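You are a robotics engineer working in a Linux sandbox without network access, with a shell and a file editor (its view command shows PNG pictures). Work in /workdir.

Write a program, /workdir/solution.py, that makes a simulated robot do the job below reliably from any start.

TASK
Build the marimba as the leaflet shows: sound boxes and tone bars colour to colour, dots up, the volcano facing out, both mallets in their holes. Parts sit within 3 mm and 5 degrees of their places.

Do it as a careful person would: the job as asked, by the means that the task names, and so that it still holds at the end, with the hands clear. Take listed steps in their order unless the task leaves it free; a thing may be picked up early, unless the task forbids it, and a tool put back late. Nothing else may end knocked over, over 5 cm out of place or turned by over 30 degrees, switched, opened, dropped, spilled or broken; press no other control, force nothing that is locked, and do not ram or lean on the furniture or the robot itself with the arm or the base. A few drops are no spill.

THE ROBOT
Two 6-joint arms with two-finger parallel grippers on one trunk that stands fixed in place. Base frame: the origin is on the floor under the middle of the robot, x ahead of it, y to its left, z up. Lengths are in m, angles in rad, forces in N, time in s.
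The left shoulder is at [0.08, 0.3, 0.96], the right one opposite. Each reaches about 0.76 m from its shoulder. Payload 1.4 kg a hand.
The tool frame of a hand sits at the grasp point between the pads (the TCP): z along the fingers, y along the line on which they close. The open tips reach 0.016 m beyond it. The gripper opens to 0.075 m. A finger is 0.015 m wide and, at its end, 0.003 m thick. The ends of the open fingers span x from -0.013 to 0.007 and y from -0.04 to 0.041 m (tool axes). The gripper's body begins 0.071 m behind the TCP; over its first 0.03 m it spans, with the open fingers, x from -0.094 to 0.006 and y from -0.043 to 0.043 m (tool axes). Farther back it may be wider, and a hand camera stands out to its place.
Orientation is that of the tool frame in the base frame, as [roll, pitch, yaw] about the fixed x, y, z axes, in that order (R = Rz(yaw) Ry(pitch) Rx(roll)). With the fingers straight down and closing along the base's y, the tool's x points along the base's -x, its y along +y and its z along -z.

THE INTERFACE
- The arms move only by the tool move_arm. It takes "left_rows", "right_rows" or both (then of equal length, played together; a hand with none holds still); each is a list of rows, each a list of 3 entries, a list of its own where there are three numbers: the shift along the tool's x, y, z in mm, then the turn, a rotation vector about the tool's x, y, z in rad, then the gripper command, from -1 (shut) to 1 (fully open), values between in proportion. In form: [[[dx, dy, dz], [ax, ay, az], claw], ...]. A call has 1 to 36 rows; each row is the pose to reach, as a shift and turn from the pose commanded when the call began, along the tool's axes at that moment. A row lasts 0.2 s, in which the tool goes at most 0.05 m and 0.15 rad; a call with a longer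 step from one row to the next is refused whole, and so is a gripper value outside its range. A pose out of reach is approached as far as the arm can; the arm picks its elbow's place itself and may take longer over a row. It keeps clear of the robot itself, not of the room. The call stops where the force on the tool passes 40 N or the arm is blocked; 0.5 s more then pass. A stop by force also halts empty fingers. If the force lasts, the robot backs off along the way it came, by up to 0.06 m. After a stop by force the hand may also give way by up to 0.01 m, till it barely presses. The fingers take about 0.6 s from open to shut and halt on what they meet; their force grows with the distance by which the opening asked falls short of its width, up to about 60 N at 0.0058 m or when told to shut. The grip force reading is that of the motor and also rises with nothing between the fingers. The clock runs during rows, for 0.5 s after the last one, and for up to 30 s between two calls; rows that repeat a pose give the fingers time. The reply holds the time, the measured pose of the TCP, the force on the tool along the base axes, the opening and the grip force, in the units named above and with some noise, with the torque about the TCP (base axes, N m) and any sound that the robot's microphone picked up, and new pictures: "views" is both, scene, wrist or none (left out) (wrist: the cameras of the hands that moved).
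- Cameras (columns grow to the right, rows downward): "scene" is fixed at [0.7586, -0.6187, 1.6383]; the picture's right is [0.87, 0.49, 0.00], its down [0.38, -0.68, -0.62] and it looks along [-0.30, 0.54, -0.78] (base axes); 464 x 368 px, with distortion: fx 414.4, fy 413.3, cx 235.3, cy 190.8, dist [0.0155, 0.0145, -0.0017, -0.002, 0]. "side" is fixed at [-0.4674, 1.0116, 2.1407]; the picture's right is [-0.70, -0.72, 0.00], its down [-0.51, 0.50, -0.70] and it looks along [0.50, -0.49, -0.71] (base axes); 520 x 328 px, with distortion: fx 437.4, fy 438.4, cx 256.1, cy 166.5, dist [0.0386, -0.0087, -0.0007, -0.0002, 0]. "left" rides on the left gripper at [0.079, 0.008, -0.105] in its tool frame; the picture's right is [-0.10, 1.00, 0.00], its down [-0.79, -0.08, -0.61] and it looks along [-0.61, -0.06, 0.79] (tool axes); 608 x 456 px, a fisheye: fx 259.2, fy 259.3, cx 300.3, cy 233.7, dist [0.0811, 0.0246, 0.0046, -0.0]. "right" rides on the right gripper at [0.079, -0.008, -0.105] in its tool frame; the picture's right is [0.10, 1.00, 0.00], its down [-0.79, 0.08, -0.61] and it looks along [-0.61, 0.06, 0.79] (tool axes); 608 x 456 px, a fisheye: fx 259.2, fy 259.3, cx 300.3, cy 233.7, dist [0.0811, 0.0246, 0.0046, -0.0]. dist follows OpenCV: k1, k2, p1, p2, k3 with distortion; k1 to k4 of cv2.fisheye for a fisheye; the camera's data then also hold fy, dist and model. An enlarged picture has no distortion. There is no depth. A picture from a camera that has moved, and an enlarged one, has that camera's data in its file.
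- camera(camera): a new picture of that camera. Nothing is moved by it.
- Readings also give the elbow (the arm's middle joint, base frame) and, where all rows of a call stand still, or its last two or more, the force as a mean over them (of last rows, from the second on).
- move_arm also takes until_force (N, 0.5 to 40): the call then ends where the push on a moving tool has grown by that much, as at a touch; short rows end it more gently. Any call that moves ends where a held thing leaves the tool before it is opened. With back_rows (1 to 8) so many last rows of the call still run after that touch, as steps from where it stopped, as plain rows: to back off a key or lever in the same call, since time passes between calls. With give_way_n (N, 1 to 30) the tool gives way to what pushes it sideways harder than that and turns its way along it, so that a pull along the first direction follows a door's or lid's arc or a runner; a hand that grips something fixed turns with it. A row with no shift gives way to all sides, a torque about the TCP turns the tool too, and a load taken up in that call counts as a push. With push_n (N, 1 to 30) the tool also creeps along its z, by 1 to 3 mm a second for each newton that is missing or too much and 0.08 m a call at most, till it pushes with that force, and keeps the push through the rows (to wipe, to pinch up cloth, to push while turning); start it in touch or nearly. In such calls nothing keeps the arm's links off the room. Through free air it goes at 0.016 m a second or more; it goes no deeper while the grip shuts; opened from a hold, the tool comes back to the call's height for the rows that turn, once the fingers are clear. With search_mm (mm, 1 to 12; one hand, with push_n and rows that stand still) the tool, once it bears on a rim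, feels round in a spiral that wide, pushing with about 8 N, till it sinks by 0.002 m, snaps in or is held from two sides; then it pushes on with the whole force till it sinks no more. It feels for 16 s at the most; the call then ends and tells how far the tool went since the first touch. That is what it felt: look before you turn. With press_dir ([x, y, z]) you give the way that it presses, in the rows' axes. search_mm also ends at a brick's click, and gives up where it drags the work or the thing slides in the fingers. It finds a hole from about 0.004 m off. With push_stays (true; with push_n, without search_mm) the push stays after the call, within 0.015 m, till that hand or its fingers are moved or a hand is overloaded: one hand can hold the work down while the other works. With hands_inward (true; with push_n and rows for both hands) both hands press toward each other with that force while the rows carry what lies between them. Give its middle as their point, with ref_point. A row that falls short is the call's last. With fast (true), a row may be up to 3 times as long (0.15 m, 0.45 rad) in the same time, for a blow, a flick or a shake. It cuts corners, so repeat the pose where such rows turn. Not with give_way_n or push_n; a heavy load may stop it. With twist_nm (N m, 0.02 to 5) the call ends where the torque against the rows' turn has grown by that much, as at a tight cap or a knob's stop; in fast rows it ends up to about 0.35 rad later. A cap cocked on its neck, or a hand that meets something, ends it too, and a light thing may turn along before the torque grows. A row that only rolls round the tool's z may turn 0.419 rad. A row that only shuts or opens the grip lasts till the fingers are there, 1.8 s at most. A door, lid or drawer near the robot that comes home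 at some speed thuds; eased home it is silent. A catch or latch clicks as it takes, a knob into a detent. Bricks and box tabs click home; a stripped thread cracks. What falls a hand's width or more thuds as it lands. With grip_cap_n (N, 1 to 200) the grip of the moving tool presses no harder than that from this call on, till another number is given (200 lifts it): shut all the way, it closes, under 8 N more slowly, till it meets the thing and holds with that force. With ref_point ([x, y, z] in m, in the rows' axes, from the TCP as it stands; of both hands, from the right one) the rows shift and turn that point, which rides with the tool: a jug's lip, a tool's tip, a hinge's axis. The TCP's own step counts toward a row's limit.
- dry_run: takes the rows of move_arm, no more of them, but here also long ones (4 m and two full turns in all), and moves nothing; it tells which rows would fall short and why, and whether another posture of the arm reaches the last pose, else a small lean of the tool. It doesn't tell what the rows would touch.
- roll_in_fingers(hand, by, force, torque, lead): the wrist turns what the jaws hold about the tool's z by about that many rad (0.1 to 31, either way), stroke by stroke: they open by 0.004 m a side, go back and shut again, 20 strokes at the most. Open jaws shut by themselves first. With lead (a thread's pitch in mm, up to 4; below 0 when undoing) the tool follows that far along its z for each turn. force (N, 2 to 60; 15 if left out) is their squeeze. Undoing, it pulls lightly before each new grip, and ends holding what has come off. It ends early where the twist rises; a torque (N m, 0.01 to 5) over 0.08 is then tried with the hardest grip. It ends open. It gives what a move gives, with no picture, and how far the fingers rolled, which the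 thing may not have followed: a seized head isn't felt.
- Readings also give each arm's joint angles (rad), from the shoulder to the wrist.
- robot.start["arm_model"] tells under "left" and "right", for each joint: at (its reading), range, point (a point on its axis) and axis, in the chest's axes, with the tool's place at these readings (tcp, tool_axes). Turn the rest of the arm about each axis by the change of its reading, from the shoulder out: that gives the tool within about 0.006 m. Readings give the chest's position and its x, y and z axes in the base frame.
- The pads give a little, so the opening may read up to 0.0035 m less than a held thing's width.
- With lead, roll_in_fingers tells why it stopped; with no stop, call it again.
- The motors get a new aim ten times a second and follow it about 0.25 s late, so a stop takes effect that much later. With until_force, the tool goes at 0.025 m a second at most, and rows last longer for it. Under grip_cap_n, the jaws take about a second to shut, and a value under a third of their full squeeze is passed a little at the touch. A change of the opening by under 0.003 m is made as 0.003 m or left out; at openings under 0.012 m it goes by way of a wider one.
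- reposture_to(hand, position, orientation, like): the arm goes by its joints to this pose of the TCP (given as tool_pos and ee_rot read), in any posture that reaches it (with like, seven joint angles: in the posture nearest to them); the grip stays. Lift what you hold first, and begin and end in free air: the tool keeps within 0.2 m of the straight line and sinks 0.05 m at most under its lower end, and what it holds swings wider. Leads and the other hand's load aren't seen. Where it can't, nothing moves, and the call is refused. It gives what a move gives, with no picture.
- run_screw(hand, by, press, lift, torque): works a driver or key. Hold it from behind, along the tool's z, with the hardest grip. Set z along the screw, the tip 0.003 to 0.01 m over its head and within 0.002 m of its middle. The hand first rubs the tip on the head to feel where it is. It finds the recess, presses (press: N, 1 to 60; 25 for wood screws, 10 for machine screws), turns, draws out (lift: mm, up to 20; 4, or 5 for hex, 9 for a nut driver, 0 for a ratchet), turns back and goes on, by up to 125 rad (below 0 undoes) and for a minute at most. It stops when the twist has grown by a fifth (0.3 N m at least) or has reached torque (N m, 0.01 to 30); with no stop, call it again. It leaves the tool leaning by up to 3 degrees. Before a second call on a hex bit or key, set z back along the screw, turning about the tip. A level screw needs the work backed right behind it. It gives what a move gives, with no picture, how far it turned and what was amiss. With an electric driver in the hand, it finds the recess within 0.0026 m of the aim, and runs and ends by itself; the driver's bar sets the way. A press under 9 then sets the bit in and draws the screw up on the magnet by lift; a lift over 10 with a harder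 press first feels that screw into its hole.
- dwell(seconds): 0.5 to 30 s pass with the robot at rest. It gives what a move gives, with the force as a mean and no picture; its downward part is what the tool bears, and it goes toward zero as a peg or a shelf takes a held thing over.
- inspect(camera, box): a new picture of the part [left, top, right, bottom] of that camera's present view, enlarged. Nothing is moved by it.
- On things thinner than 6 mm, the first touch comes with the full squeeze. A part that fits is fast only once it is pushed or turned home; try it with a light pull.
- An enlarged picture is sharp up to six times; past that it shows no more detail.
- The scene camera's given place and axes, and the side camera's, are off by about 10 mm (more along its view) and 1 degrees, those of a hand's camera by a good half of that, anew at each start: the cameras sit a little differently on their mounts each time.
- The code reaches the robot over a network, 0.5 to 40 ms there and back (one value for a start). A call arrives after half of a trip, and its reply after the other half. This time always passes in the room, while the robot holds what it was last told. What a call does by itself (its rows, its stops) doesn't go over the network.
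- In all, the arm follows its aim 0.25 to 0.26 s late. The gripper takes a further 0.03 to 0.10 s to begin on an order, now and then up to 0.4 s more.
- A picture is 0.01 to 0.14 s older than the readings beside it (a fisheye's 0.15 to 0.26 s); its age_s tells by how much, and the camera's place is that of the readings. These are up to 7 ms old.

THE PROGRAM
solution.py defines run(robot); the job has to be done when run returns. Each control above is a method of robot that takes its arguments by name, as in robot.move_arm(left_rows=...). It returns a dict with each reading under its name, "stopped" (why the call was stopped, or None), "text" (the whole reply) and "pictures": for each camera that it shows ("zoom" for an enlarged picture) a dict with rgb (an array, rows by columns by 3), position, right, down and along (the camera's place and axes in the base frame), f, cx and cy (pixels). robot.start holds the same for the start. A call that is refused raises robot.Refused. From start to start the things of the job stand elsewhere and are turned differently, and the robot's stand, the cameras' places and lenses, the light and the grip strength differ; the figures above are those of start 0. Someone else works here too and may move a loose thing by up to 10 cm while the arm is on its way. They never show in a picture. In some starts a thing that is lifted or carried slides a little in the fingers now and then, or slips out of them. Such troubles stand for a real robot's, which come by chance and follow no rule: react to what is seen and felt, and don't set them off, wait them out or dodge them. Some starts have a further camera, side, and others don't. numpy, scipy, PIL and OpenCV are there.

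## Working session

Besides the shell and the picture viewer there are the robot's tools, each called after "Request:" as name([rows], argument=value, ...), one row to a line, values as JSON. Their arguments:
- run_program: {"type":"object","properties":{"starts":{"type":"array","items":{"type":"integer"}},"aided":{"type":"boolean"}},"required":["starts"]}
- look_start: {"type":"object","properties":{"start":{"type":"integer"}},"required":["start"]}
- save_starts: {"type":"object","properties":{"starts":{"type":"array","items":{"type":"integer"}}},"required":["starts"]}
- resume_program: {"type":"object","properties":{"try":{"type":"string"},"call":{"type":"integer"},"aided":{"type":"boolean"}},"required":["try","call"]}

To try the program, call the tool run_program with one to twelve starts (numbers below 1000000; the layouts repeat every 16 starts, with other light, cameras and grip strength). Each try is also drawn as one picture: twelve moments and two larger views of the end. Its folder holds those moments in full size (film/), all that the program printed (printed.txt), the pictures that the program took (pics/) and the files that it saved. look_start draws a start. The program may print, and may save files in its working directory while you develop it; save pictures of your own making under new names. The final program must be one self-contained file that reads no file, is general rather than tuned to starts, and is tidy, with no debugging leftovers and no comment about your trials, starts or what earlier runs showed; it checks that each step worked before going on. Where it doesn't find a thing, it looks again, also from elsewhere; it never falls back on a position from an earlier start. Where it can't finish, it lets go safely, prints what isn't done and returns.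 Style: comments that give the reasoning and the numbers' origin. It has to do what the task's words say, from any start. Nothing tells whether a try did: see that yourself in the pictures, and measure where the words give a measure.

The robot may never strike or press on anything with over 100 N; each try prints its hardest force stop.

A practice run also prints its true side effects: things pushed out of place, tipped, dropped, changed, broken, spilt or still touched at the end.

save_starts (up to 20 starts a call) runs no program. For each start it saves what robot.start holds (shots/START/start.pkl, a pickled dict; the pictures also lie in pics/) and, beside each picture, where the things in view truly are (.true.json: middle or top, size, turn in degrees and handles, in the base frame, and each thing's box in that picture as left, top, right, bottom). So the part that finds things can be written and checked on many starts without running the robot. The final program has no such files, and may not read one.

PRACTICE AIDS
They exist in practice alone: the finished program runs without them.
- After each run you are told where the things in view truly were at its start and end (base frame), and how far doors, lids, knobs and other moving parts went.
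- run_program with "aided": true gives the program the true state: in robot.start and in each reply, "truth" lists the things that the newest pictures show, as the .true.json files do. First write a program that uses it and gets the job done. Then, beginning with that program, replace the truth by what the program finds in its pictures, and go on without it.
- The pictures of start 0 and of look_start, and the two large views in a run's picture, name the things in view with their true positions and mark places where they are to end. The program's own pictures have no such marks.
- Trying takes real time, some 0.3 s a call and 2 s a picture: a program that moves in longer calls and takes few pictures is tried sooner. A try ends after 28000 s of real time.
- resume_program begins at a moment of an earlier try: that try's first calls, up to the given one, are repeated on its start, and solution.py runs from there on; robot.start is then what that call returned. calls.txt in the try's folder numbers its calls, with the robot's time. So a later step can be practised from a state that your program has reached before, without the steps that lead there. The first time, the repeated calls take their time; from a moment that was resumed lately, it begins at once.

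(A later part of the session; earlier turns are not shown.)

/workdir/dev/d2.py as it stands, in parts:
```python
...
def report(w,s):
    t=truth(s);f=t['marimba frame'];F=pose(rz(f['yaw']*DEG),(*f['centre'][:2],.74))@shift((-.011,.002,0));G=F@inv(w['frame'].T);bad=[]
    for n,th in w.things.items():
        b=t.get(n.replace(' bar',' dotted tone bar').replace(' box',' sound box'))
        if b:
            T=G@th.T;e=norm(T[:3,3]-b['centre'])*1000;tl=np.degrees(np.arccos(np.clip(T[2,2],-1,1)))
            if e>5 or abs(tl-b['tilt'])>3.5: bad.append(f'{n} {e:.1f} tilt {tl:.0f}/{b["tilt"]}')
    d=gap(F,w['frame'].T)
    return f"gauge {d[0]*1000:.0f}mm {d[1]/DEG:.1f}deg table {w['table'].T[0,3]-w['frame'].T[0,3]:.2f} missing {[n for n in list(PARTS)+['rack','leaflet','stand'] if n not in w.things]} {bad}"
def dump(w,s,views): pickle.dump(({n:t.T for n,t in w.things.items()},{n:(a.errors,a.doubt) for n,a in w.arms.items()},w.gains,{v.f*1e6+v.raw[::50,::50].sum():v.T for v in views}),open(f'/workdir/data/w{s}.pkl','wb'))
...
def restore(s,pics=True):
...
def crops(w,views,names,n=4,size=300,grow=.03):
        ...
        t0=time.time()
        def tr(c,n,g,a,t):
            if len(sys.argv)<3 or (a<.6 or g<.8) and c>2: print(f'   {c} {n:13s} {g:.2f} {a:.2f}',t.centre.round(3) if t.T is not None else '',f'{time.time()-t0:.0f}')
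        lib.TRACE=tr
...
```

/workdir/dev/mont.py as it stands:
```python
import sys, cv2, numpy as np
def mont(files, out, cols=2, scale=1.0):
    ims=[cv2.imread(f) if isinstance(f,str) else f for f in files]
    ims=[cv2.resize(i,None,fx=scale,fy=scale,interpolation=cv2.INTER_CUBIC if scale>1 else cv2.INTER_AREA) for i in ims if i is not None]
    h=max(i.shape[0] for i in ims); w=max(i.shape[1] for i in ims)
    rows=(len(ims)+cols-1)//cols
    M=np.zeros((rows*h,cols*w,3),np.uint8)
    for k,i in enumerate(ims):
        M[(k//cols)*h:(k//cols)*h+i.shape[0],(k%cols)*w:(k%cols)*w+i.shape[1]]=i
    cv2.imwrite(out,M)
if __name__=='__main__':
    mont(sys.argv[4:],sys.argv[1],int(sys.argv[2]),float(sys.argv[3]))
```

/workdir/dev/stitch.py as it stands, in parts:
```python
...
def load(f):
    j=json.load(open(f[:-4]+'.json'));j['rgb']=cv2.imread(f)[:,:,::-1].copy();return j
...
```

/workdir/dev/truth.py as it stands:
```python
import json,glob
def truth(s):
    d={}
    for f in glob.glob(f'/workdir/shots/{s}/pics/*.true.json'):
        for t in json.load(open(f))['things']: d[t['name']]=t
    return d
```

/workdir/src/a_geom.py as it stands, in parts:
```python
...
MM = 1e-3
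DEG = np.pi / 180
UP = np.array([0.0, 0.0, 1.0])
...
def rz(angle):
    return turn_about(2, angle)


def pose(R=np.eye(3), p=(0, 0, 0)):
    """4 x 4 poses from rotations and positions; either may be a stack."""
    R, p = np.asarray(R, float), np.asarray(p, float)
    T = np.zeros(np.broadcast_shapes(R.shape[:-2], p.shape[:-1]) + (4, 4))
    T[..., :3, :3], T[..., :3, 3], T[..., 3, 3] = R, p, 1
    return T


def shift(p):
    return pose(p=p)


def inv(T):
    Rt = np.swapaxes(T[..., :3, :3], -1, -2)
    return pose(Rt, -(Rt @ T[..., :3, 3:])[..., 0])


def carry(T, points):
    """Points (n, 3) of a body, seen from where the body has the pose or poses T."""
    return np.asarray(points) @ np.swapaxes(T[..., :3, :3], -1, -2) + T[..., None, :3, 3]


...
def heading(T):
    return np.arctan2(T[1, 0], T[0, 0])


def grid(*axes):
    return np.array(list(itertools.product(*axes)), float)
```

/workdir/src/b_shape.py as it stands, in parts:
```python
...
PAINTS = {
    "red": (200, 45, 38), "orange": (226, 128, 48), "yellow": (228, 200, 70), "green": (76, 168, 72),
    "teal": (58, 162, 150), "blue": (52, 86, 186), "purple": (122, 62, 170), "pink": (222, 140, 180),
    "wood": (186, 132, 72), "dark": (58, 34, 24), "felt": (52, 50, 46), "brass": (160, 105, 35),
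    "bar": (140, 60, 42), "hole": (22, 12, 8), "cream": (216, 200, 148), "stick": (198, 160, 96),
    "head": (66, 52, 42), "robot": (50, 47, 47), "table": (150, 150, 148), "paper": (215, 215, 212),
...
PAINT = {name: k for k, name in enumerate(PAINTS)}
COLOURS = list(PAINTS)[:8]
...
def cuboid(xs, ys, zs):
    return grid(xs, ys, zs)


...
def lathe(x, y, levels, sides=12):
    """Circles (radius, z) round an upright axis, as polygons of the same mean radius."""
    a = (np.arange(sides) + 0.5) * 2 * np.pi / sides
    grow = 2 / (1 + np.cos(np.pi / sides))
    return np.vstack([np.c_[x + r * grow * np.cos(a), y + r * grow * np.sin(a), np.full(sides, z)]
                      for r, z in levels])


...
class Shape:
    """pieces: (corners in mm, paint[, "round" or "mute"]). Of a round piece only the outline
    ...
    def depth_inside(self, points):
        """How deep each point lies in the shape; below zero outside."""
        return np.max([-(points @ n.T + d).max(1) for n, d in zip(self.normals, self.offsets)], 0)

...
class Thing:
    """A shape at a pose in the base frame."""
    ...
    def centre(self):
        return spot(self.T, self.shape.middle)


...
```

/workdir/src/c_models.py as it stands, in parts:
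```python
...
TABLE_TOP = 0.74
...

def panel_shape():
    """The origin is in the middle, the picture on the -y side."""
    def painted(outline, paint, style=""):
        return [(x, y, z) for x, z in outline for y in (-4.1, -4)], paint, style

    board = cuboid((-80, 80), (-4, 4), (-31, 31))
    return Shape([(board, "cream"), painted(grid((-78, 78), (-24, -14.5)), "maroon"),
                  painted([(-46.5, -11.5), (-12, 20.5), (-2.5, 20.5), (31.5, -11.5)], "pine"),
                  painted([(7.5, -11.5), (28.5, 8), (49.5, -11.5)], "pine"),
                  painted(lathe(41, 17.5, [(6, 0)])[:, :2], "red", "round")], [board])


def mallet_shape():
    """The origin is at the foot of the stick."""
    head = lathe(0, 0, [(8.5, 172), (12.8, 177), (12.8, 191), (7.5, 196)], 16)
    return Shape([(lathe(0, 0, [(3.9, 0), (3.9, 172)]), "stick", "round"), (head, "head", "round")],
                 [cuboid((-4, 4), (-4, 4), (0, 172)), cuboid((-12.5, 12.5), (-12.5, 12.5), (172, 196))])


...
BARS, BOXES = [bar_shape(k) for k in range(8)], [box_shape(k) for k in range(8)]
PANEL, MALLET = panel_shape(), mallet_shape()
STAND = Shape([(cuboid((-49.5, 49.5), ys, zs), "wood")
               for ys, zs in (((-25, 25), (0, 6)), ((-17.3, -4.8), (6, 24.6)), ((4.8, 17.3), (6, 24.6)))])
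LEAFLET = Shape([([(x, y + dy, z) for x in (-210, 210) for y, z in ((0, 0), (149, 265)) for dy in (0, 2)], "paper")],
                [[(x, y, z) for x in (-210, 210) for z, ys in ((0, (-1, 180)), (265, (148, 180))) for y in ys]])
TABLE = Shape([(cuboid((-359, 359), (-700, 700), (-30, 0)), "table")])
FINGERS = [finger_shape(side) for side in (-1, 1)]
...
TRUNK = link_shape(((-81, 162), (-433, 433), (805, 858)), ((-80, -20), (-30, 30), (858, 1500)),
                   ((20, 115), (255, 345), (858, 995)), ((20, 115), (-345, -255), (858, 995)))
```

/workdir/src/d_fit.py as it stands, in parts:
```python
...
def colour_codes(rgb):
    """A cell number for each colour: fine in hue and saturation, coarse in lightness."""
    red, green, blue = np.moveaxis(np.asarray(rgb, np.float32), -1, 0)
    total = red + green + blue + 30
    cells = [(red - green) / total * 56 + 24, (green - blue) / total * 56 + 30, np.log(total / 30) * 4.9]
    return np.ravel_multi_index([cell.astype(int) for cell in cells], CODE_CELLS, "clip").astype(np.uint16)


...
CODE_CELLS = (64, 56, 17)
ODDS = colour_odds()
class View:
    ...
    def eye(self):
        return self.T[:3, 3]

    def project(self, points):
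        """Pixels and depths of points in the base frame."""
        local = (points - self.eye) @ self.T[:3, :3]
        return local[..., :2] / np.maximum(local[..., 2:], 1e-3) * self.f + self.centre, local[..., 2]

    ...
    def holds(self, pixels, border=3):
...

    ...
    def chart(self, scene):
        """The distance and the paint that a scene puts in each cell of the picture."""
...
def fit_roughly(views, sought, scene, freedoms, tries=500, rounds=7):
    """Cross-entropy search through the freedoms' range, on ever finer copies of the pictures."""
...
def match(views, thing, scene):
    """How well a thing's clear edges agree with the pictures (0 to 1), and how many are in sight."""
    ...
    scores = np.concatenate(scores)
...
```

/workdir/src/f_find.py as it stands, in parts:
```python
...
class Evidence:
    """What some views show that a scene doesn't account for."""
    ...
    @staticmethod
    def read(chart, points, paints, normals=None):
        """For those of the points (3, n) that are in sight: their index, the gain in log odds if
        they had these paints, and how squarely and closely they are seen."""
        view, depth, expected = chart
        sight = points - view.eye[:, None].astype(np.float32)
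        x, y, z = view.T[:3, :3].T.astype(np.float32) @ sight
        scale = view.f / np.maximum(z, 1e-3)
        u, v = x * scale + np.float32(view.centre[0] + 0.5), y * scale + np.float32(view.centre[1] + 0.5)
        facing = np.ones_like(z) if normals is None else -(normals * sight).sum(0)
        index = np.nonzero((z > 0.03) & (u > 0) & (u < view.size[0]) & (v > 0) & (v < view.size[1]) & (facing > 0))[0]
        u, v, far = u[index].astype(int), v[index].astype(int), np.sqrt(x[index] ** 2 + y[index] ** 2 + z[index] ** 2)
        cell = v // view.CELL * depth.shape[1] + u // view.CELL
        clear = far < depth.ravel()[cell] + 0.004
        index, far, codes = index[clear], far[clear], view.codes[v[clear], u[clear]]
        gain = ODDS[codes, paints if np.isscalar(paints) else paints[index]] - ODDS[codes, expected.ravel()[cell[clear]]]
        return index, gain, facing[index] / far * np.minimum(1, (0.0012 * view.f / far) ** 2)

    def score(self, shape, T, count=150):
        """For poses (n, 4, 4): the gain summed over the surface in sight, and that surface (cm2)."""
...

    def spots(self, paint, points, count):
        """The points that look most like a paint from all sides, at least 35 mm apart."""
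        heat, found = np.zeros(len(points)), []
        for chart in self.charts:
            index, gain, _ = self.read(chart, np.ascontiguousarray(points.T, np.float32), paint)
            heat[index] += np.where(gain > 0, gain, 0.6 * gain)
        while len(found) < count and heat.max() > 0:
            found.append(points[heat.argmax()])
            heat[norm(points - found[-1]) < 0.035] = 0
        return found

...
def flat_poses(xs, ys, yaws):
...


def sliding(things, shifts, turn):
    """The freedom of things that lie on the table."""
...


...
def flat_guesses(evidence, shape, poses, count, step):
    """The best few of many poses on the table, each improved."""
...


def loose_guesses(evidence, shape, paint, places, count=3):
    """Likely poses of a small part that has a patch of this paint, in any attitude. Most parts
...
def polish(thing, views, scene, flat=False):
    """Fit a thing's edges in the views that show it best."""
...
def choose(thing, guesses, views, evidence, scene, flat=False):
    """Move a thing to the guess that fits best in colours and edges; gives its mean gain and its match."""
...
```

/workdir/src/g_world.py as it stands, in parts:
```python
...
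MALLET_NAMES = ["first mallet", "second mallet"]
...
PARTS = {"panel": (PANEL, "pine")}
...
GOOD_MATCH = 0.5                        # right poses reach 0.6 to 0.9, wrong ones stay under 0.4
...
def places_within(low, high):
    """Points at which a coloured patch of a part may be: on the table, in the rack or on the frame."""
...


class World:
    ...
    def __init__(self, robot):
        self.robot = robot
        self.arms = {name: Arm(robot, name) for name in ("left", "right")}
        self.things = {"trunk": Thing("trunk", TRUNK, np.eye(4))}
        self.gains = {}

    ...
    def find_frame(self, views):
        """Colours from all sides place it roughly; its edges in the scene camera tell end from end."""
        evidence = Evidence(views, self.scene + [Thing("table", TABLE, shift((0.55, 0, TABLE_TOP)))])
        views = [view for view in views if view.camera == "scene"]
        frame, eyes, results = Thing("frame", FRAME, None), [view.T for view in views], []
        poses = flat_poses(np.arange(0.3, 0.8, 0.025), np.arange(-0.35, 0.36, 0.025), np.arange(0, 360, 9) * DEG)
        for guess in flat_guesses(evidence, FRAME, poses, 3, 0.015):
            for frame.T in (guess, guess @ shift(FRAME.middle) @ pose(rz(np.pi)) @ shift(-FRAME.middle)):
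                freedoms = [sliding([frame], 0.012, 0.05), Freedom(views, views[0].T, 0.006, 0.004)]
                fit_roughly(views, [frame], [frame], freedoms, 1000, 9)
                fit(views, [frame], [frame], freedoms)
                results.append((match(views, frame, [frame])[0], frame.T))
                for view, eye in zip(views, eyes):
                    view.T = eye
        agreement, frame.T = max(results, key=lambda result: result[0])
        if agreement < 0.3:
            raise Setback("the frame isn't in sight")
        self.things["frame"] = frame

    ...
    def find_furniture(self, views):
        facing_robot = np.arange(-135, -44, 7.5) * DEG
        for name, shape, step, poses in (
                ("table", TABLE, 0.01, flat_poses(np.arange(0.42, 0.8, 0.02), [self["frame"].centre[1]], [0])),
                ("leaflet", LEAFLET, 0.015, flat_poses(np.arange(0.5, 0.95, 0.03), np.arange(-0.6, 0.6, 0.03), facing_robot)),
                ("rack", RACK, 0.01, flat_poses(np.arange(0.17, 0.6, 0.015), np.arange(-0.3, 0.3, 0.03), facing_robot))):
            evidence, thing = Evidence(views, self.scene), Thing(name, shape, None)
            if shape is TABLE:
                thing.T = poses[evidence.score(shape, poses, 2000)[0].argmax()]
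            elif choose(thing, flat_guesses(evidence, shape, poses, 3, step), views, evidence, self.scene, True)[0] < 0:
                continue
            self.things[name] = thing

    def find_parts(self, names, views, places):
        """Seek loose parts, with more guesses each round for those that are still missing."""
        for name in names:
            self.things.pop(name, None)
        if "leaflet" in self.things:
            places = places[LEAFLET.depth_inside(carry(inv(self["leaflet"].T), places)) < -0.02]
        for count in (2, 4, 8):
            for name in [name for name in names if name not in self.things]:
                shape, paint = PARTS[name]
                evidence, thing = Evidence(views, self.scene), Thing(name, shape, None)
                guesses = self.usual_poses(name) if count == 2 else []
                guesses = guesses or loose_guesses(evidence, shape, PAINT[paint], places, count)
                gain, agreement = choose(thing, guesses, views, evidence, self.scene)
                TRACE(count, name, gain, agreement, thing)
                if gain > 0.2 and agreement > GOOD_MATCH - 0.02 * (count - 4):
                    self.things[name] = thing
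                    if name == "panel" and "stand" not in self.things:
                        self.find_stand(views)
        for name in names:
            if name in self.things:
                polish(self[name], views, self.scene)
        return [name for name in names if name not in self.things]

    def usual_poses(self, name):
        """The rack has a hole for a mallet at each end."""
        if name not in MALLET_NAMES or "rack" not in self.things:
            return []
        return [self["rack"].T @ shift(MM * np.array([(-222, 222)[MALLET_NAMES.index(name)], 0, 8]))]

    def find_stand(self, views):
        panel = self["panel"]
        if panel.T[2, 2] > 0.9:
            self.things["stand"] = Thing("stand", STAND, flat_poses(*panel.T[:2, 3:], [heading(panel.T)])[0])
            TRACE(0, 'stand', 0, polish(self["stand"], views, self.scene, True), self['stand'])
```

View /workdir/v/a.png

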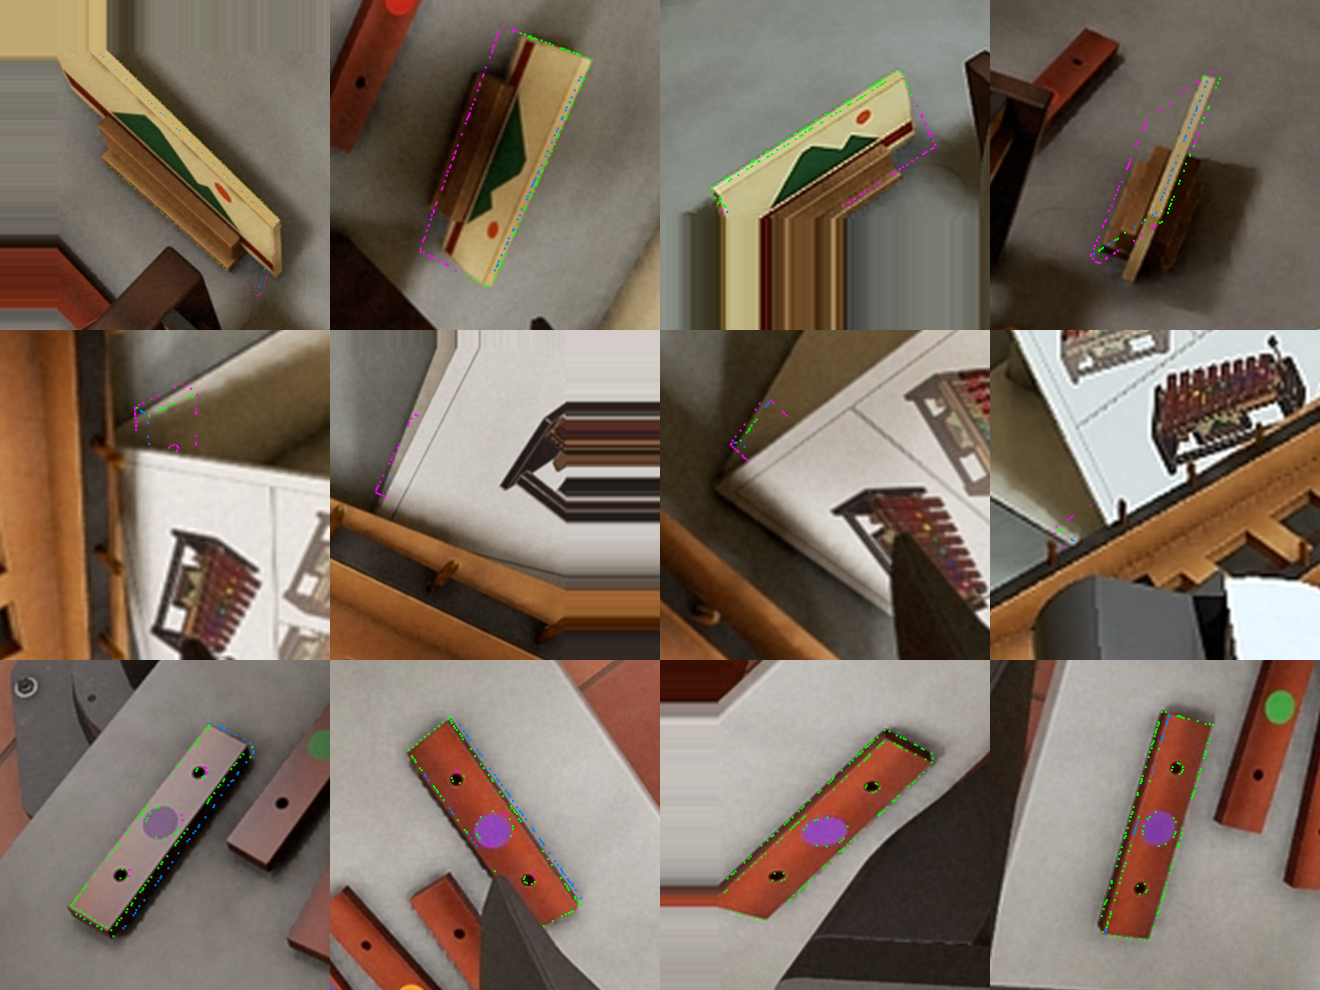

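```bash
cd /workdir/dev && export OMP_NUM_THREADS=1 && cat > t.py <<'E'
from d2 import *
w,v=restore(0)
print(w['leaflet'].T[:3,3],heading(w['leaflet'].T)/DEG,match(v,w['leaflet'],w.scene))
ev=Evidence(v,w.scene);P=places_within(*WORK_AREA)
for c in('pink','red'): print(c,np.array(ev.spots(PAINT[c],P,8)).round(3).tolist())
t=Thing('p',BARS[7],pose(rz(0),[.39,.49,.746]))
cv2.imwrite('/workdir/v/a.png',crops(w,v,['leaflet',t],4,330))
E
python t.py; cat c9.py | head -30
```

```text
[ 0.7  -0.15  0.74] -82.4350239321603 (np.float64(0.7016254207296352), 1499)
pink [[0.742, -0.302, 0.785], [0.742, -0.221, 0.805], [0.742, -0.266, 0.785], [0.751, 0.013, 0.865], [0.742, -0.185, 0.805], [0.724, -0.239, 0.767], [0.76, -0.104, 0.865], [0.715, -0.014, 0.805]]
red [[0.616, 0.481, 0.752], [0.364, 0.076, 0.805], [0.751, 0.013, 0.865], [0.751, -0.086, 0.865], [0.454, -0.032, 0.767], [0.742, -0.221, 0.805], [0.742, -0.275, 0.785], [0.733, -0.185, 0.785]]
from c1 import *
import pmodels as pm
from pmodels import P,pfit
K=pickle.load(open('../data/known.pkl','rb'))
p=P(pl=80,pt=3.5,ph=65,pz=6,stl=45,stw=16,sth=20,stb=24,stbh=6,sts=4.5)
pm.panel=lambda p:[(cuboid((-p.pl,p.pl),(-p.pt,p.pt),(p.pz,p.pz+p.ph)),'cream')]
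pm.stand=lambda p:[(cuboid((-p.stl,p.stl),(-p.stb,p.stb),(0,p.stbh)),'wood')]+[(cuboid((-p.stl,p.stl),(s*p.sts,s*p.stw),(p.stbh,p.sth)),'wood') for s in(-1,1)]
sets=[]
for s,c in((1,(.535,.325,-98)),(12,(.59,.35,-118)),(14,(.525,.38,-90)),(11,(.715,.425,-60)),(7,(.482,.335,-98)),(13,(.69,.385,-90)),(0,(.73,.425,-88)),(2,(.555,.335,-92)),(4,(.675,.455,-60))):
    arms,views,scene=restore(s);vs=[v for v in views if v.camera in arms and v.holds(v.project(np.r_[c[:2],.77])[0])]
    for v in vs: v.rgb=None
    th=[pm.Thing(n,Shape(getattr(pm,n)(p)),pose(rz(c[2]*DEG),(*c[:2],.74))) for n in('panel','stand')];sc=scene+th
    f=Freedom(th,th[0].T,(.012,.012,0),(0,0,.1));fit_roughly(vs,th,sc,[f],1500,10);fit(vs,th,sc,[f])
    sets.append((vs,th,sc,[Freedom([th[0]],th[0].T,(.003,.002,0),(.03,0,.02)),Freedom([th[1]],th[1].T,(.003,.002,0),(0,0,.02))]))
pfit(sets,p,list(p),iters=8,reach=(10,8,6,5,4,3,3,2))
ims=[]
for vs,th,sc,fr in sets:
    D=inv(th[1].T)@th[0].T;print(th[1].T[:2,3].round(3),round(heading(th[1].T)/DEG),D[:3,3]*1000,rlog(D[:3,:3])/DEG,match(vs,th[0],sc))
    v=max(vs,key=lambda v:-(unit(v.eye-th[0].centre)@th[0].T[:3,1])/norm(v.eye-th[0].centre)**.5*v.holds(v.project(th[0].centre)[0],60)*(v.project(th[0].centre)[0][1]<340))
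    X,Z=np.meshgrid(np.arange(-100,100,1/3),np.arange(90,-10,-1/3));im=lookup(v.raw[:,:,::-1].copy(),v.project(carry(th[0].T,np.stack([X,X*0-p.pt,Z],-1)*MM))[0]);im=((im/255.)**.7*255).astype(np.uint8)
    for x in range(0,600,30): im[::30,x]=(255,0,0);im[1::30,x]=(255,0,0);im[::30,x+1]=(255,0,0);im[1::30,x+1]=(255,0,0)
    ims.append(im)
for vs,th,sc,fr in sets[:3]:
    v=max(vs,key=lambda v:len(Edges(v,th,sc)));ims.append(cv2.getRectSubPix(overlay(v,th,sc,2,col=(255,0,255)),(600,300),tuple(v.project(th[1].centre)[0]*2)))
mont(ims,'../v/a.png',3)
```

View /workdir/v/a.png

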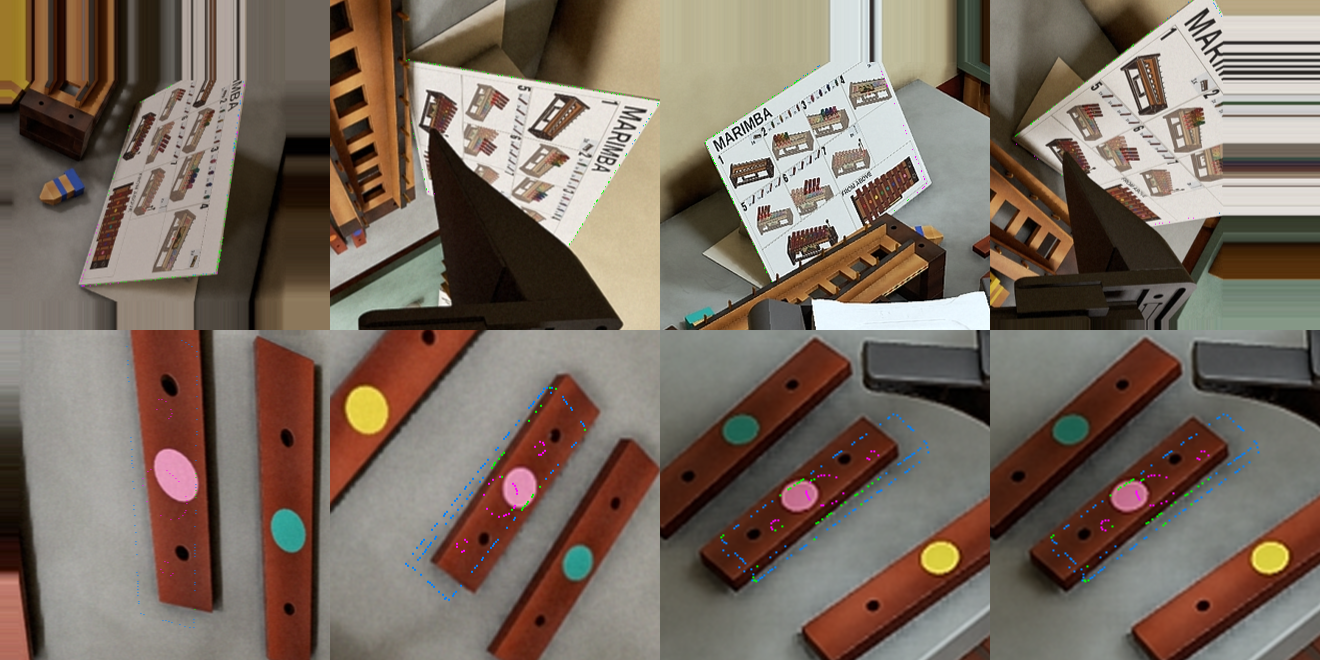

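```bash
cd /workdir && python - <<'E'
p='src/f_find.py';s=open(p).read()
s=s.replace('''    def read(chart, points, paints, normals=None):
        """For those of the points (3, n) that are in sight: their index, the gain in log odds if
        they had these paints, and how squarely and closely they are seen."""''','''    def read(chart, points, paints, normals=None, floor=-9):
        """For those of the points (3, n) that are in sight: their index, the gain in log odds if they
        had these paints (over the scene's odds, or the floor), and how squarely and closely they are seen."""''')
s=s.replace('''        gain = ODDS[codes, paints if np.isscalar(paints) else paints[index]] - ODDS[codes, expected.ravel()[cell[clear]]]
''','''        gain = (ODDS[codes, paints if np.isscalar(paints) else paints[index]]
                - np.maximum(ODDS[codes, expected.ravel()[cell[clear]]], floor))
''')
s=s.replace("np.ascontiguousarray(points.T, np.float32), paint)","np.ascontiguousarray(points.T, np.float32), paint, floor=0.5)")
s=s.replace('''    def spots(self''','''    def lead(self, thing, paint):
        """By how much that paint fits a thing's patches of it better than any other note's colour."""
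        patch = thing.shape.skin_paints == paint
        points = carry(thing.T, thing.shape.skin[patch]).T
        normals = thing.T[:3, :3] @ thing.shape.skin_normals[patch].T
        rivals = [paint, PAINT["table"], PAINT["wood"]] + list(range(len(COLOURS)))
        sums = np.array([[(gain @ weight, weight.sum()) for _, gain, weight in
                          (self.read(chart, points, rival, normals) for chart in self.charts)] for rival in rivals]).sum(1)
        return (sums[0, 0] - sums[np.not_equal(rivals, paint), 0].max()) / (sums[0, 1] + 1)

    def spots(self''')
open(p,'w').write(s)
p='src/c_models.py';s=open(p).read()
s=s.replace('TABLE = Shape([(cuboid((-359, 359), (-700, 700), (-30, 0)), "table")])','TABLE = Shape([(cuboid((130, 1000), (-800, 800), (-30, 0)), "table", "mute")])')
open(p,'w').write(s)
p='src/g_world.py';s=open(p).read()
s=s.replace('''{"trunk": Thing("trunk", TRUNK, np.eye(4))}''','''{"trunk": Thing("trunk", TRUNK, np.eye(4)), "table": Thing("table", TABLE, shift(TABLE_TOP * UP))}''')
s=s.replace('''Evidence(views, self.scene + [Thing("table", TABLE, shift((0.55, 0, TABLE_TOP)))])''','Evidence(views, self.scene)')
s=s.replace('''                ("table", TABLE, 0.01, flat_poses(np.arange(0.42, 0.8, 0.02), [self["frame"].centre[1]], [0])),
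''','').replace('''            if shape is TABLE:
                thing.T = poses[evidence.score(shape, poses, 2000)[0].argmax()]
            elif choose(thing, flat_guesses(evidence, shape, poses, 3, step), views, evidence, self.scene, True)[0] < 0:
                continue
            self.things[name] = thing
''','''            if choose(thing, flat_guesses(evidence, shape, poses, 3, step), views, evidence, self.scene, True)[0] > 0:
                self.things[name] = thing
''')
a=s.index('    def find_parts');s=s[:a]+'''    def find_parts(self, names, views, places):
        """Seek loose parts, with more guesses each round for those that are still missing."""
        for name in names:
            self.things.pop(name, None)
        if "leaflet" in self.things:
            places = places[LEAFLET.depth_inside(carry(inv(self["leaflet"].T), places)) < -0.02]
        if "panel" in names:
            self.find_stand(views, places)
        for count in (2, 4, 8):
            for name in [name for name in names if name not in self.things]:
                shape, paint = PARTS[name][0], PAINT[PARTS[name][1]]
                evidence, thing = Evidence(views, self.scene), Thing(name, shape, None)
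                guesses = self.usual_poses(name) if count == 2 else []
                guesses = guesses or loose_guesses(evidence, shape, paint, places, count)
                guesses = [thing.T for thing.T in guesses if evidence.lead(thing, paint) > -0.3]
                gain, agreement = choose(thing, guesses, views, evidence, self.scene)
                TRACE(count, name, gain, agreement, thing, guesses and evidence.lead(thing, paint))
                if gain > 0 and agreement > GOOD_MATCH - 0.02 * (count - 4) and evidence.lead(thing, paint) > 0:
                    self.things[name] = thing
        for name in names:
            if name in self.things:
                polish(self[name], views, self.scene)
        return [name for name in names if name not in self.things]

    def usual_poses(self, name):
        """The panel comes in its stand, and the rack has a hole for a mallet at each end."""
        if name == "panel" and "stand" in self.things:
            return [self["stand"].T @ IN_STAND, self["stand"].T @ IN_STAND @ pose(rz(np.pi))]
        if name in MALLET_NAMES and "rack" in self.things:
            return [self["rack"].T @ shift(MM * np.array([(-222, 222)[MALLET_NAMES.index(name)], 0, 8]))]
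        return []

    def find_stand(self, views, places):
        """The stand is plain wood, so it is sought together with the panel in it."""
        evidence, both = Evidence(views, [t for t in self.scene if t.name != "stand"]), Thing("stand", STANDING_PANEL, None)
        near = np.arange(-0.03, 0.031, 0.006)
        poses = [flat_poses(x + near, y + near, np.arange(0, 360, 8) * DEG)
                 for x, y, _ in evidence.spots(PAINT["pine"], places, 3)]
        guesses = flat_guesses(evidence, both.shape, np.concatenate(poses), 4, 0.004) if poses else []
        gain, agreement = choose(both, guesses, views, evidence, [t for t in self.scene if t.name != "stand"], True)
        TRACE(0, 'stand', gain, agreement, both, 0)
        if gain > 0 and agreement > GOOD_MATCH:
            self.things["stand"] = Thing("stand", STAND, both.T)
'''
open(p,'w').write(s)
p='src/c_models.py';s=open(p).read()
a=s.index('def panel_shape');b=s.index('def mallet_shape')
s=s[:a]+'''def panel_pieces(middle=0):
    """The picture is on the -y side; middle is the height of the panel's middle."""
    def painted(outline, paint, style=""):
        return [(x, y, z + middle) for x, z in outline for y in (-4.1, -4)], paint, style

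    return [(cuboid((-80, 80), (-4, 4), (middle - 31, middle + 31)), "cream"),
            painted(grid((-78, 78), (-24, -14.5)), "maroon"),
            painted([(-46.5, -11.5), (-12, 20.5), (-2.5, 20.5), (31.5, -11.5)], "pine"),
            painted([(7.5, -11.5), (28.5, 8), (49.5, -11.5)], "pine"),
            painted(lathe(41, 17.5, [(6, 0)])[:, :2], "red", "round")]


def stand_pieces():
    return [(cuboid((-49.5, 49.5), ys, zs), "wood")
            for ys, zs in (((-25, 25), (0, 6)), ((-17.3, -4.8), (6, 24.6)), ((4.8, 17.3), (6, 24.6)))]


'''+s[b:]
a=s.index('PANEL, MALLET = ');b=s.index('LEAFLET = ')
s=s[:a]+'''PANEL, MALLET = Shape(panel_pieces(), [panel_pieces()[0][0]]), mallet_shape()
STAND, STANDING_PANEL, IN_STAND = Shape(stand_pieces()), Shape(stand_pieces() + panel_pieces(41)), shift(41 * MM * UP)
'''+s[b:]
open(p,'w').write(s)
s=open('dev/d2.py').read()
s=s.replace("def tr(c,n,g,a,t):","def tr(c,n,g,a,t,l):").replace("{g:.2f} {a:.2f}'","{g:.2f} {a:.2f} {l or 0:.2f}'").replace(" table {w['table'].T[0,3]-w['frame'].T[0,3]:.2f}","")
open('dev/d2.py','w').write(s)
E
cd dev && export OMP_NUM_THREADS=1 && python d2.py 0
```

```text
   0 stand         3.61 0.79 0.00 [0.72 0.4  0.78] 11
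   2 panel         3.59 0.91 0.48 [0.72 0.4  0.78] 11
   2 green box     2.49 0.83 3.63 [0.36 0.26 0.8 ] 12
   2 teal box      4.03 0.78 4.73 [0.69 0.2  0.75] 12
   2 blue box      4.51 0.88 5.06 [ 0.62 -0.22  0.75] 13
   2 purple box    4.17 0.78 4.55 [0.3  0.32 0.75] 13
   2 pink box      0.90 0.21 1.34 [0.37 0.06 0.81] 14
   2 yellow box    4.37 0.85 4.66 [ 0.43 -0.09  0.77] 15
   2 red box       4.06 0.86 2.60 [0.43 0.01 0.75] 15
   2 orange box    5.01 0.84 4.63 [0.43 0.18 0.76] 16
   2 green bar     4.57 0.81 4.53 [ 0.41 -0.29  0.75] 17
   2 teal bar      4.69 0.85 4.28 [0.46 0.5  0.75] 17
   2 blue bar      5.01 0.81 3.50 [ 0.53 -0.35  0.75] 18
   2 purple bar    3.54 0.71 4.59 [ 0.36 -0.39  0.75] 19
   2 pink bar      5.05 0.84 5.30 [0.4  0.5  0.75] 19
   2 yellow bar    5.07 0.77 4.16 [0.31 0.47 0.75] 20
   2 red bar       5.14 0.83 5.69 [0.61 0.48 0.75] 20
   2 orange bar    5.03 0.80 3.58 [ 0.47 -0.32  0.75] 21
   2 first mallet  1.60 0.71 1.24 [0.35 0.31 0.84] 21
   2 second mallet 1.11 0.81 1.53 [ 0.36 -0.13  0.85] 22
   4 pink box      2.52 0.85 2.42 [0.36 0.06 0.78] 22
0 28 26s gauge 26mm 0.9deg missing [] []
```

```bash
cd /workdir/dev && export OMP_NUM_THREADS=1 && (python d2.py 1 2 3 4 5 6 7 8 > /tmp/a.txt 2>&1 & python d2.py 9 10 11 12 13 14 15 0 > /tmp/b.txt 2>&1; wait); cat /tmp/a.txt /tmp/b.txt
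```

```text
1 30 27s gauge 8mm 0.2deg missing [] ['purple bar 2.6 tilt 8/0', 'orange bar 2.0 tilt 5/0']
2 26 31s gauge 17mm 0.0deg missing ['panel'] ['blue bar 3.4 tilt 5/0', 'yellow bar 1.5 tilt 9/0']
   4 panel         -0.24 0.03 0.08 [ 0.62 -0.66  0.82] 27
   8 panel         0.29 0.08 -0.56 [ 0.71 -0.69  0.78] 28
3 30 31s gauge 11mm 0.6deg missing ['panel', 'stand'] ['purple bar 1.8 tilt 5/0']
   4 panel         0.00 0.00 0.00 [ 0.65 -0.63  0.82] 24
   8 panel         -0.60 0.03 0.64 [ 0.64 -0.66  0.88] 25
4 30 28s gauge 6mm 0.5deg missing ['panel', 'stand'] []
   4 pink box      1.57 0.25 0.24 [ 0.67 -0.26  0.79] 26
   8 pink box      1.57 0.25 0.24 [ 0.67 -0.26  0.79] 28
5 28 31s gauge 14mm 0.1deg missing ['pink box'] ['blue bar 1.7 tilt 4/0']
   4 panel         2.47 0.36 0.14 [0.69 0.34 0.78] 25
   4 purple bar    2.75 0.60 4.38 [ 0.3  -0.37  0.75] 25
   8 panel         2.47 0.36 0.14 [0.69 0.34 0.78] 26
6 28 29s gauge 15mm 0.4deg missing ['panel'] ['blue bar 1.2 tilt 4/0', 'purple bar 2.0 tilt 5/0']
   4 panel         0.13 0.09 -0.24 [ 0.27 -0.01  0.76] 25
   4 purple bar    1.40 0.25 -0.27 [ 0.15 -0.43  0.93] 29
   8 panel         0.08 0.03 -0.19 [ 0.15 -0.12  0.79] 30
7 30 34s gauge 5mm 1.3deg missing ['panel', 'stand'] []
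   4 panel         -0.49 0.05 -0.41 [0.31 0.14 0.75] 22
   4 yellow bar    3.90 0.60 2.22 [0.22 0.33 0.75] 23
   8 panel         -0.49 0.05 -0.41 [0.31 0.14 0.75] 25
8 28 29s gauge 4mm 1.3deg missing ['panel', 'orange bar', 'stand'] ['yellow bar 1.6 tilt 6/0']
9 28 26s gauge 16mm 0.6deg missing [] []
   4 panel         0.32 0.33 -2.05 [0.62 0.42 0.79] 25
   8 panel         0.32 0.33 -2.05 [0.62 0.42 0.79] 26
10 30 29s gauge 7mm 1.1deg missing ['panel'] ['yellow bar 1.1 tilt 4/0']
11 the left hand's camera can't be matched to the frame
   4 panel         -1.97 0.01 0.08 [ 0.41 -0.67  0.93] 26
   8 panel         -1.97 0.01 0.08 [ 0.41 -0.67  0.93] 27
12 28 30s gauge 9mm 0.2deg missing ['panel', 'stand'] ['blue bar 1.6 tilt 4/0', 'purple bar 0.7 tilt 4/0']
   4 panel         0.81 0.26 1.03 [0.69 0.38 0.79] 23
   8 panel         0.81 0.26 1.03 [0.69 0.38 0.79] 24
13 28 27s gauge 7mm 0.4deg missing ['panel'] []
   4 panel         -0.69 0.07 -0.54 [0.18 0.02 0.77] 26
   8 panel         -0.13 0.07 0.00 [ 0.11 -0.67  0.87] 30
14 30 33s gauge 14mm 0.3deg missing ['panel'] []
   4 panel         -2.11 0.05 0.10 [ 0.57 -0.7   0.88] 23
   4 purple bar    2.94 0.51 4.52 [ 0.21 -0.3   0.74] 25
   4 pink bar      2.75 0.54 -0.63 [0.2  0.37 0.74] 26
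   4 first mallet  0.65 0.04 1.42 [0.52 0.03 0.76] 27
   8 panel         -0.44 0.00 -0.20 [ 0.14 -0.69  0.8 ] 27
   8 pink bar      2.36 0.38 -1.04 [ 0.69 -0.28  0.78] 29
   8 first mallet  1.01 0.15 1.11 [0.87 0.01 0.85] 30
15 28 33s gauge 12mm 0.6deg missing ['panel', 'pink bar', 'first mallet', 'stand'] []
0 28 26s gauge 26mm 0.9deg missing [] []
```

```bash
cd /workdir/dev && export OMP_NUM_THREADS=1 && cat > t.py <<'E'
from d2 import *
rows=[]
ST={2:(.55,.33,-90),4:(.67,.46,-61),7:(.47,.34,-96),12:(.59,.34,-115),13:(.69,.37,-92)}
for s in(2,7,13):
    w,v=restore(s);ev=Evidence(v,[t for t in w.scene if t.name!='stand']);x,y,a=ST[s]
    t=Thing('s',STANDING_PANEL,pose(rz(a*DEG),(x,y,.74)))
    if 'stand' in w.things: t.T=w['stand'].T;print('stand',t.T[:2,3],heading(t.T)/DEG)
    print(s,np.array(ev.spots(PAINT['pine'],places_within(*WORK_AREA),4)).round(2).tolist())
    w.things.pop('stand',0);rows.append(crops(w,v,[t],5,264))
cv2.imwrite('/workdir/v/a.png',np.vstack(rows))
E
python t.py
```

```text
stand [0.55 0.35] 89.60622056119291
2 [[0.54, 0.36, 0.78], [0.26, 0.15, 0.84], [0.27, 0.02, 0.8], [0.26, 0.09, 0.75]]
7 [[0.27, 0.2, 0.77], [0.32, 0.2, 0.75], [0.28, -0.02, 0.77], [0.33, -0.05, 0.75]]
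stand [0.69 0.38] 88.02629988905795
13 [[0.69, 0.39, 0.78], [0.5, 0.27, 0.75], [0.54, 0.25, 0.75], [0.51, -0.18, 0.75]]
```

View /workdir/v/a.png

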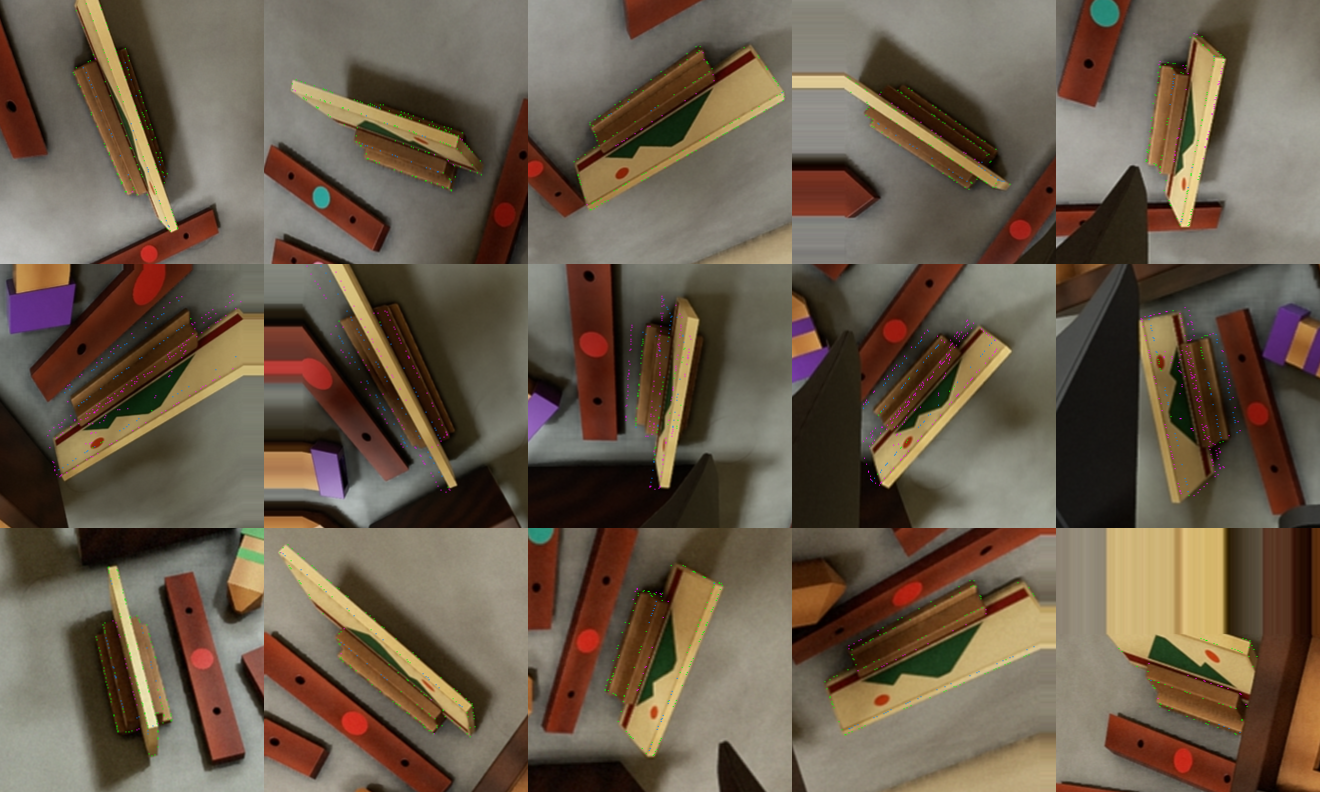

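```bash
cd /workdir/dev && export OMP_NUM_THREADS=1 && cat > d3.py <<'E'
from d2 import *
ST={0:(.72,.40,-89),1:(.53,.32,-98),2:(.55,.35,-90),4:(.67,.46,-61),7:(.48,.34,-96),12:(.59,.34,-115),13:(.69,.38,-92),14:(.52,.39,-89)}
out={}
for s in [0,1,2,3,4,5,6,7,8,9,10,12,13,14,15]:
    w,v=restore(s)
    if s in ST:
        w.things.pop('stand',0);w.things.pop('panel',0);x,y,a=ST[s];t=Thing('s',STANDING_PANEL,pose(rz(a*DEG),(x,y,.74)));sc=w.scene+[t]
        vs=[x for x in v if x.holds(x.project(t.centre)[0])];fit_roughly(vs,[t],sc,[sliding([t],.012,.1)],1500,10);m=polish(t,v,w.scene,True)
        print(s,round(m,2),end='; ')
        if m>.6: w.things['s']=t
    for x in v:
        d,p=x.chart(w.scene);ok=np.ones(p.shape,bool)
        for dy,dx in((0,1),(1,0),(0,-1),(-1,0)): ok&=np.roll(p,(dy,dx),(0,1))==p
        rgb=cv2.GaussianBlur(np.minimum(x.raw*np.float32(w.gains[x.camera]),255),(0,0),.7)[2::4,2::4][:p.shape[0],:p.shape[1]];h,wd=rgb.shape[:2];p,ok,d=p[:h,:wd],ok[:h,:wd],d[:h,:wd]
        for k in np.unique(p):
            px=rgb[ok&(p==k)];out.setdefault(k,[]).append(px[np.random.default_rng(0).permutation(len(px))[:150]].astype(np.uint8))
out={k:np.vstack(x) for k,x in out.items()};pickle.dump(out,open('/workdir/data/pix.pkl','wb'));print()
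for n,k in PAINT.items():
    if k in out and len(out[k]):
        px=out[k].astype(float);L=px.sum(1);o=ODDS[colour_codes(px),k]
        print(f'{n:8s}{len(px):6d}',PAINTS[n],*[np.median(px[(L>=np.percentile(L,a))&(L<=np.percentile(L,a+20))],0).astype(int) for a in(5,40,75)],f'odds {o.mean():.2f} neg {np.mean(o<0):.2f}')
E
python d3.py
```

```text
0 0.83; 1 0.72; 2 0.83; 4 0.81; 7 0.85; 12 0.79; 13 0.81; 14 0.8; 
red       7034 (200, 45, 38) [116  12   6] [189  43  32] [220  74  68] odds 1.39 neg 0.23
orange    6788 (226, 128, 48) [156  61   9] [216 129  48] [244 162  76] odds 1.70 neg 0.18
yellow    6190 (228, 200, 70) [169 133  29] [221 201  68] [246 228  91] odds 2.47 neg 0.07
green     6268 (76, 168, 72) [29 69 18] [ 69 158  72] [ 97 192 109] odds 2.10 neg 0.13
teal      5161 (58, 162, 150) [22 76 67] [ 48 162 159] [ 79 207 216] odds 2.24 neg 0.10
blue      5903 (52, 86, 186) [ 29  44 100] [ 53  86 185] [ 76 113 220] odds 2.77 neg 0.04
purple    5456 (122, 62, 170) [ 75  34 101] [118  60 167] [153  96 210] odds 2.69 neg 0.05
pink      4607 (222, 140, 180) [131  48  61] [206 115 155] [250 164 218] odds 1.09 neg 0.33
wood     58626 (186, 132, 72) [60 31  8] [135  85  45] [191 144  93] odds 1.57 neg 0.11
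dark     52169 (58, 34, 24) [22  9  4] [42 23 14] [72 50 38] odds 1.78 neg 0.03
felt     12585 (52, 50, 46) [33 26 19] [43 36 30] [60 54 49] odds 1.70 neg 0.01
brass      417 (160, 105, 35) [51 19  2] [76 33  4] [95 47  8] odds 0.98 neg 0.22
bar      51610 (140, 60, 42) [97 39 21] [130  57  37] [160  83  65] odds 2.72 neg 0.03
hole      7848 (22, 12, 8) [2 1 1] [21 10  8] [52 29 29] odds -0.44 neg 0.48
cream     7494 (216, 200, 148) [151 118  68] [203 180 123] [229 208 152] odds 1.80 neg 0.10
stick     3733 (198, 160, 96) [113  72  29] [151 108  58] [194 163 106] odds 1.52 neg 0.12
head     11899 (66, 52, 42) [26 14  6] [51 37 26] [83 68 58] odds 1.66 neg 0.08
robot    57987 (50, 47, 47) [25 17  9] [51 45 40] [108 105 108] odds 0.64 neg 0.31
table    64215 (150, 150, 148) [81 62 46] [140 137 133] [170 169 168] odds 1.21 neg 0.23
paper    40504 (215, 215, 212) [115  87  73] [208 208 213] [240 242 252] odds 1.57 neg 0.17
pine       855 (28, 88, 44) [13 35 11] [22 51 21] [33 69 36] odds 2.77 neg 0.01
maroon      13 (120, 22, 18) [71  9  3] [87 12  6] [91 15  8] odds 2.53 neg 0.00
unknown  57376 (150, 130, 110) [96 62 34] [187 168 140] [213 200 171] odds 0.50 neg 0.00
```

```bash
cd /workdir/dev && export OMP_NUM_THREADS=1 && cat > d4.py <<'E'
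from lib import *
PX=pickle.load(open('/workdir/data/pix.pkl','rb'));C={k:colour_codes(x.astype(float)) for k,x in PX.items()}
N=20000;rng=np.random.default_rng(0);U=rng.random((8,N,1));G=rng.standard_normal((4,N,1));E_=rng.exponential(1,(3,N,1));G3=rng.standard_normal((2,N,3))
H=dict(d0=-.05,d1=.17,d2=.55,dp=.55,w1=.8,w2=.08,wr=-.25,wg=.15,cn=.025,gp=.12,g1=70,g2=18,nz=2.5,bl=6.,sat=.08,sat0=1.,knee=6.,top=1.03)
def dens(paint,h):
    dim=h['d0']+h['d1']*G[0]+h['d2']*E_[0]*(U[0]<h['dp']);warm=np.maximum(dim,0)*U[1]*h['w1']+G[1]*h['w2']
    light=np.exp(-dim-warm*[h['wr'],h['wg'],.8]+G3[0]*h['cn']);gloss=E_[1]*np.where(U[2]<h['gp'],h['g1'],h['g2'])
    rgb=np.hypot(paint*light,gloss*np.exp(-dim/2));rgb=rgb*h['top']/(1+(rgb/255)**h['knee'])**(1/h['knee'])
    m=rgb.mean(1,keepdims=True);rgb=m+(rgb-m)*(h['sat0']+h['sat']*G[2])-h['bl']*E_[2]+G3[1]*h['nz']
    return gaussian_filter(np.bincount(colour_codes(np.clip(rgb,0,255)),minlength=np.prod(CODE_CELLS)).reshape(CODE_CELLS)/N,.6).ravel()
def ll(k,p,h): return np.log(dens(p,h)[C[k]]+2e-6).mean()
P={k:np.array(PAINTS[n],float) for n,k in PAINT.items() if n not in('unknown','maroon','brass')}
use=[k for k in P if list(PAINT)[k] not in('robot','hole','paper')]
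tot=lambda h:np.mean([ll(k,P[k],h) for k in use]);print(tot(H))
for it in range(3):
    st=(.25,.15,.1)[it]
    for k in P:
        b=ll(k,P[k],H)
        for d in list(np.eye(3)*.25)+[np.ones(3)*.4]:
            for sg in(1,-1):
                while (x:=ll(k,P[k]*np.exp(sg*st*d),H))>b: b=x;P[k]=P[k]*np.exp(sg*st*d)
    b=tot(H)
    for n in H:
        for sg in(1,-1):
            for rep in range(4):
                h=dict(H);h[n]=H[n]*np.exp(sg*st*(.1 if n in('sat0','top') else 1))
                if (x:=tot(h))>b: b=x;H=h
                else: break
    print(it,b,flush=True)
print({k:round(float(v),3) for k,v in H.items()});print({list(PAINT)[k]:tuple(p.round().astype(int).tolist()) for k,p in P.items()})
E
time python d4.py
```

```text
-6.373103515533578
0 -5.72876439259199
1 -5.631415877077378
2 -5.603681118120364
{'d0': -0.05, 'd1': 0.162, 'd2': 0.428, 'dp': 0.639, 'w1': 1.027, 'w2': 0.029, 'wr': -0.168, 'wg': 0.193, 'cn': 0.003, 'gp': 0.343, 'g1': 46.922, 'g2': 4.666, 'nz': 0.753, 'bl': 6.0, 'sat': 0.051, 'sat0': 1.0, 'knee': 3.639, 'top': 1.03}
{'red': (245, 50, 41), 'orange': (307, 144, 55), 'yellow': (289, 244, 74), 'green': (74, 182, 83), 'teal': (56, 190, 195), 'blue': (59, 91, 216), 'purple': (124, 66, 188), 'pink': (311, 145, 212), 'wood': (172, 115, 66), 'dark': (57, 35, 25), 'felt': (49, 43, 37), 'bar': (134, 59, 39), 'hole': (26, 2, 2), 'cream': (239, 208, 141), 'stick': (211, 160, 96), 'head': (65, 49, 39), 'robot': (70, 65, 63), 'table': (150, 150, 148), 'paper': (273, 273, 298), 'pine': (29, 64, 32)}
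real	0m10.240s
user	0m10.125s
sys	0m0.096s
```

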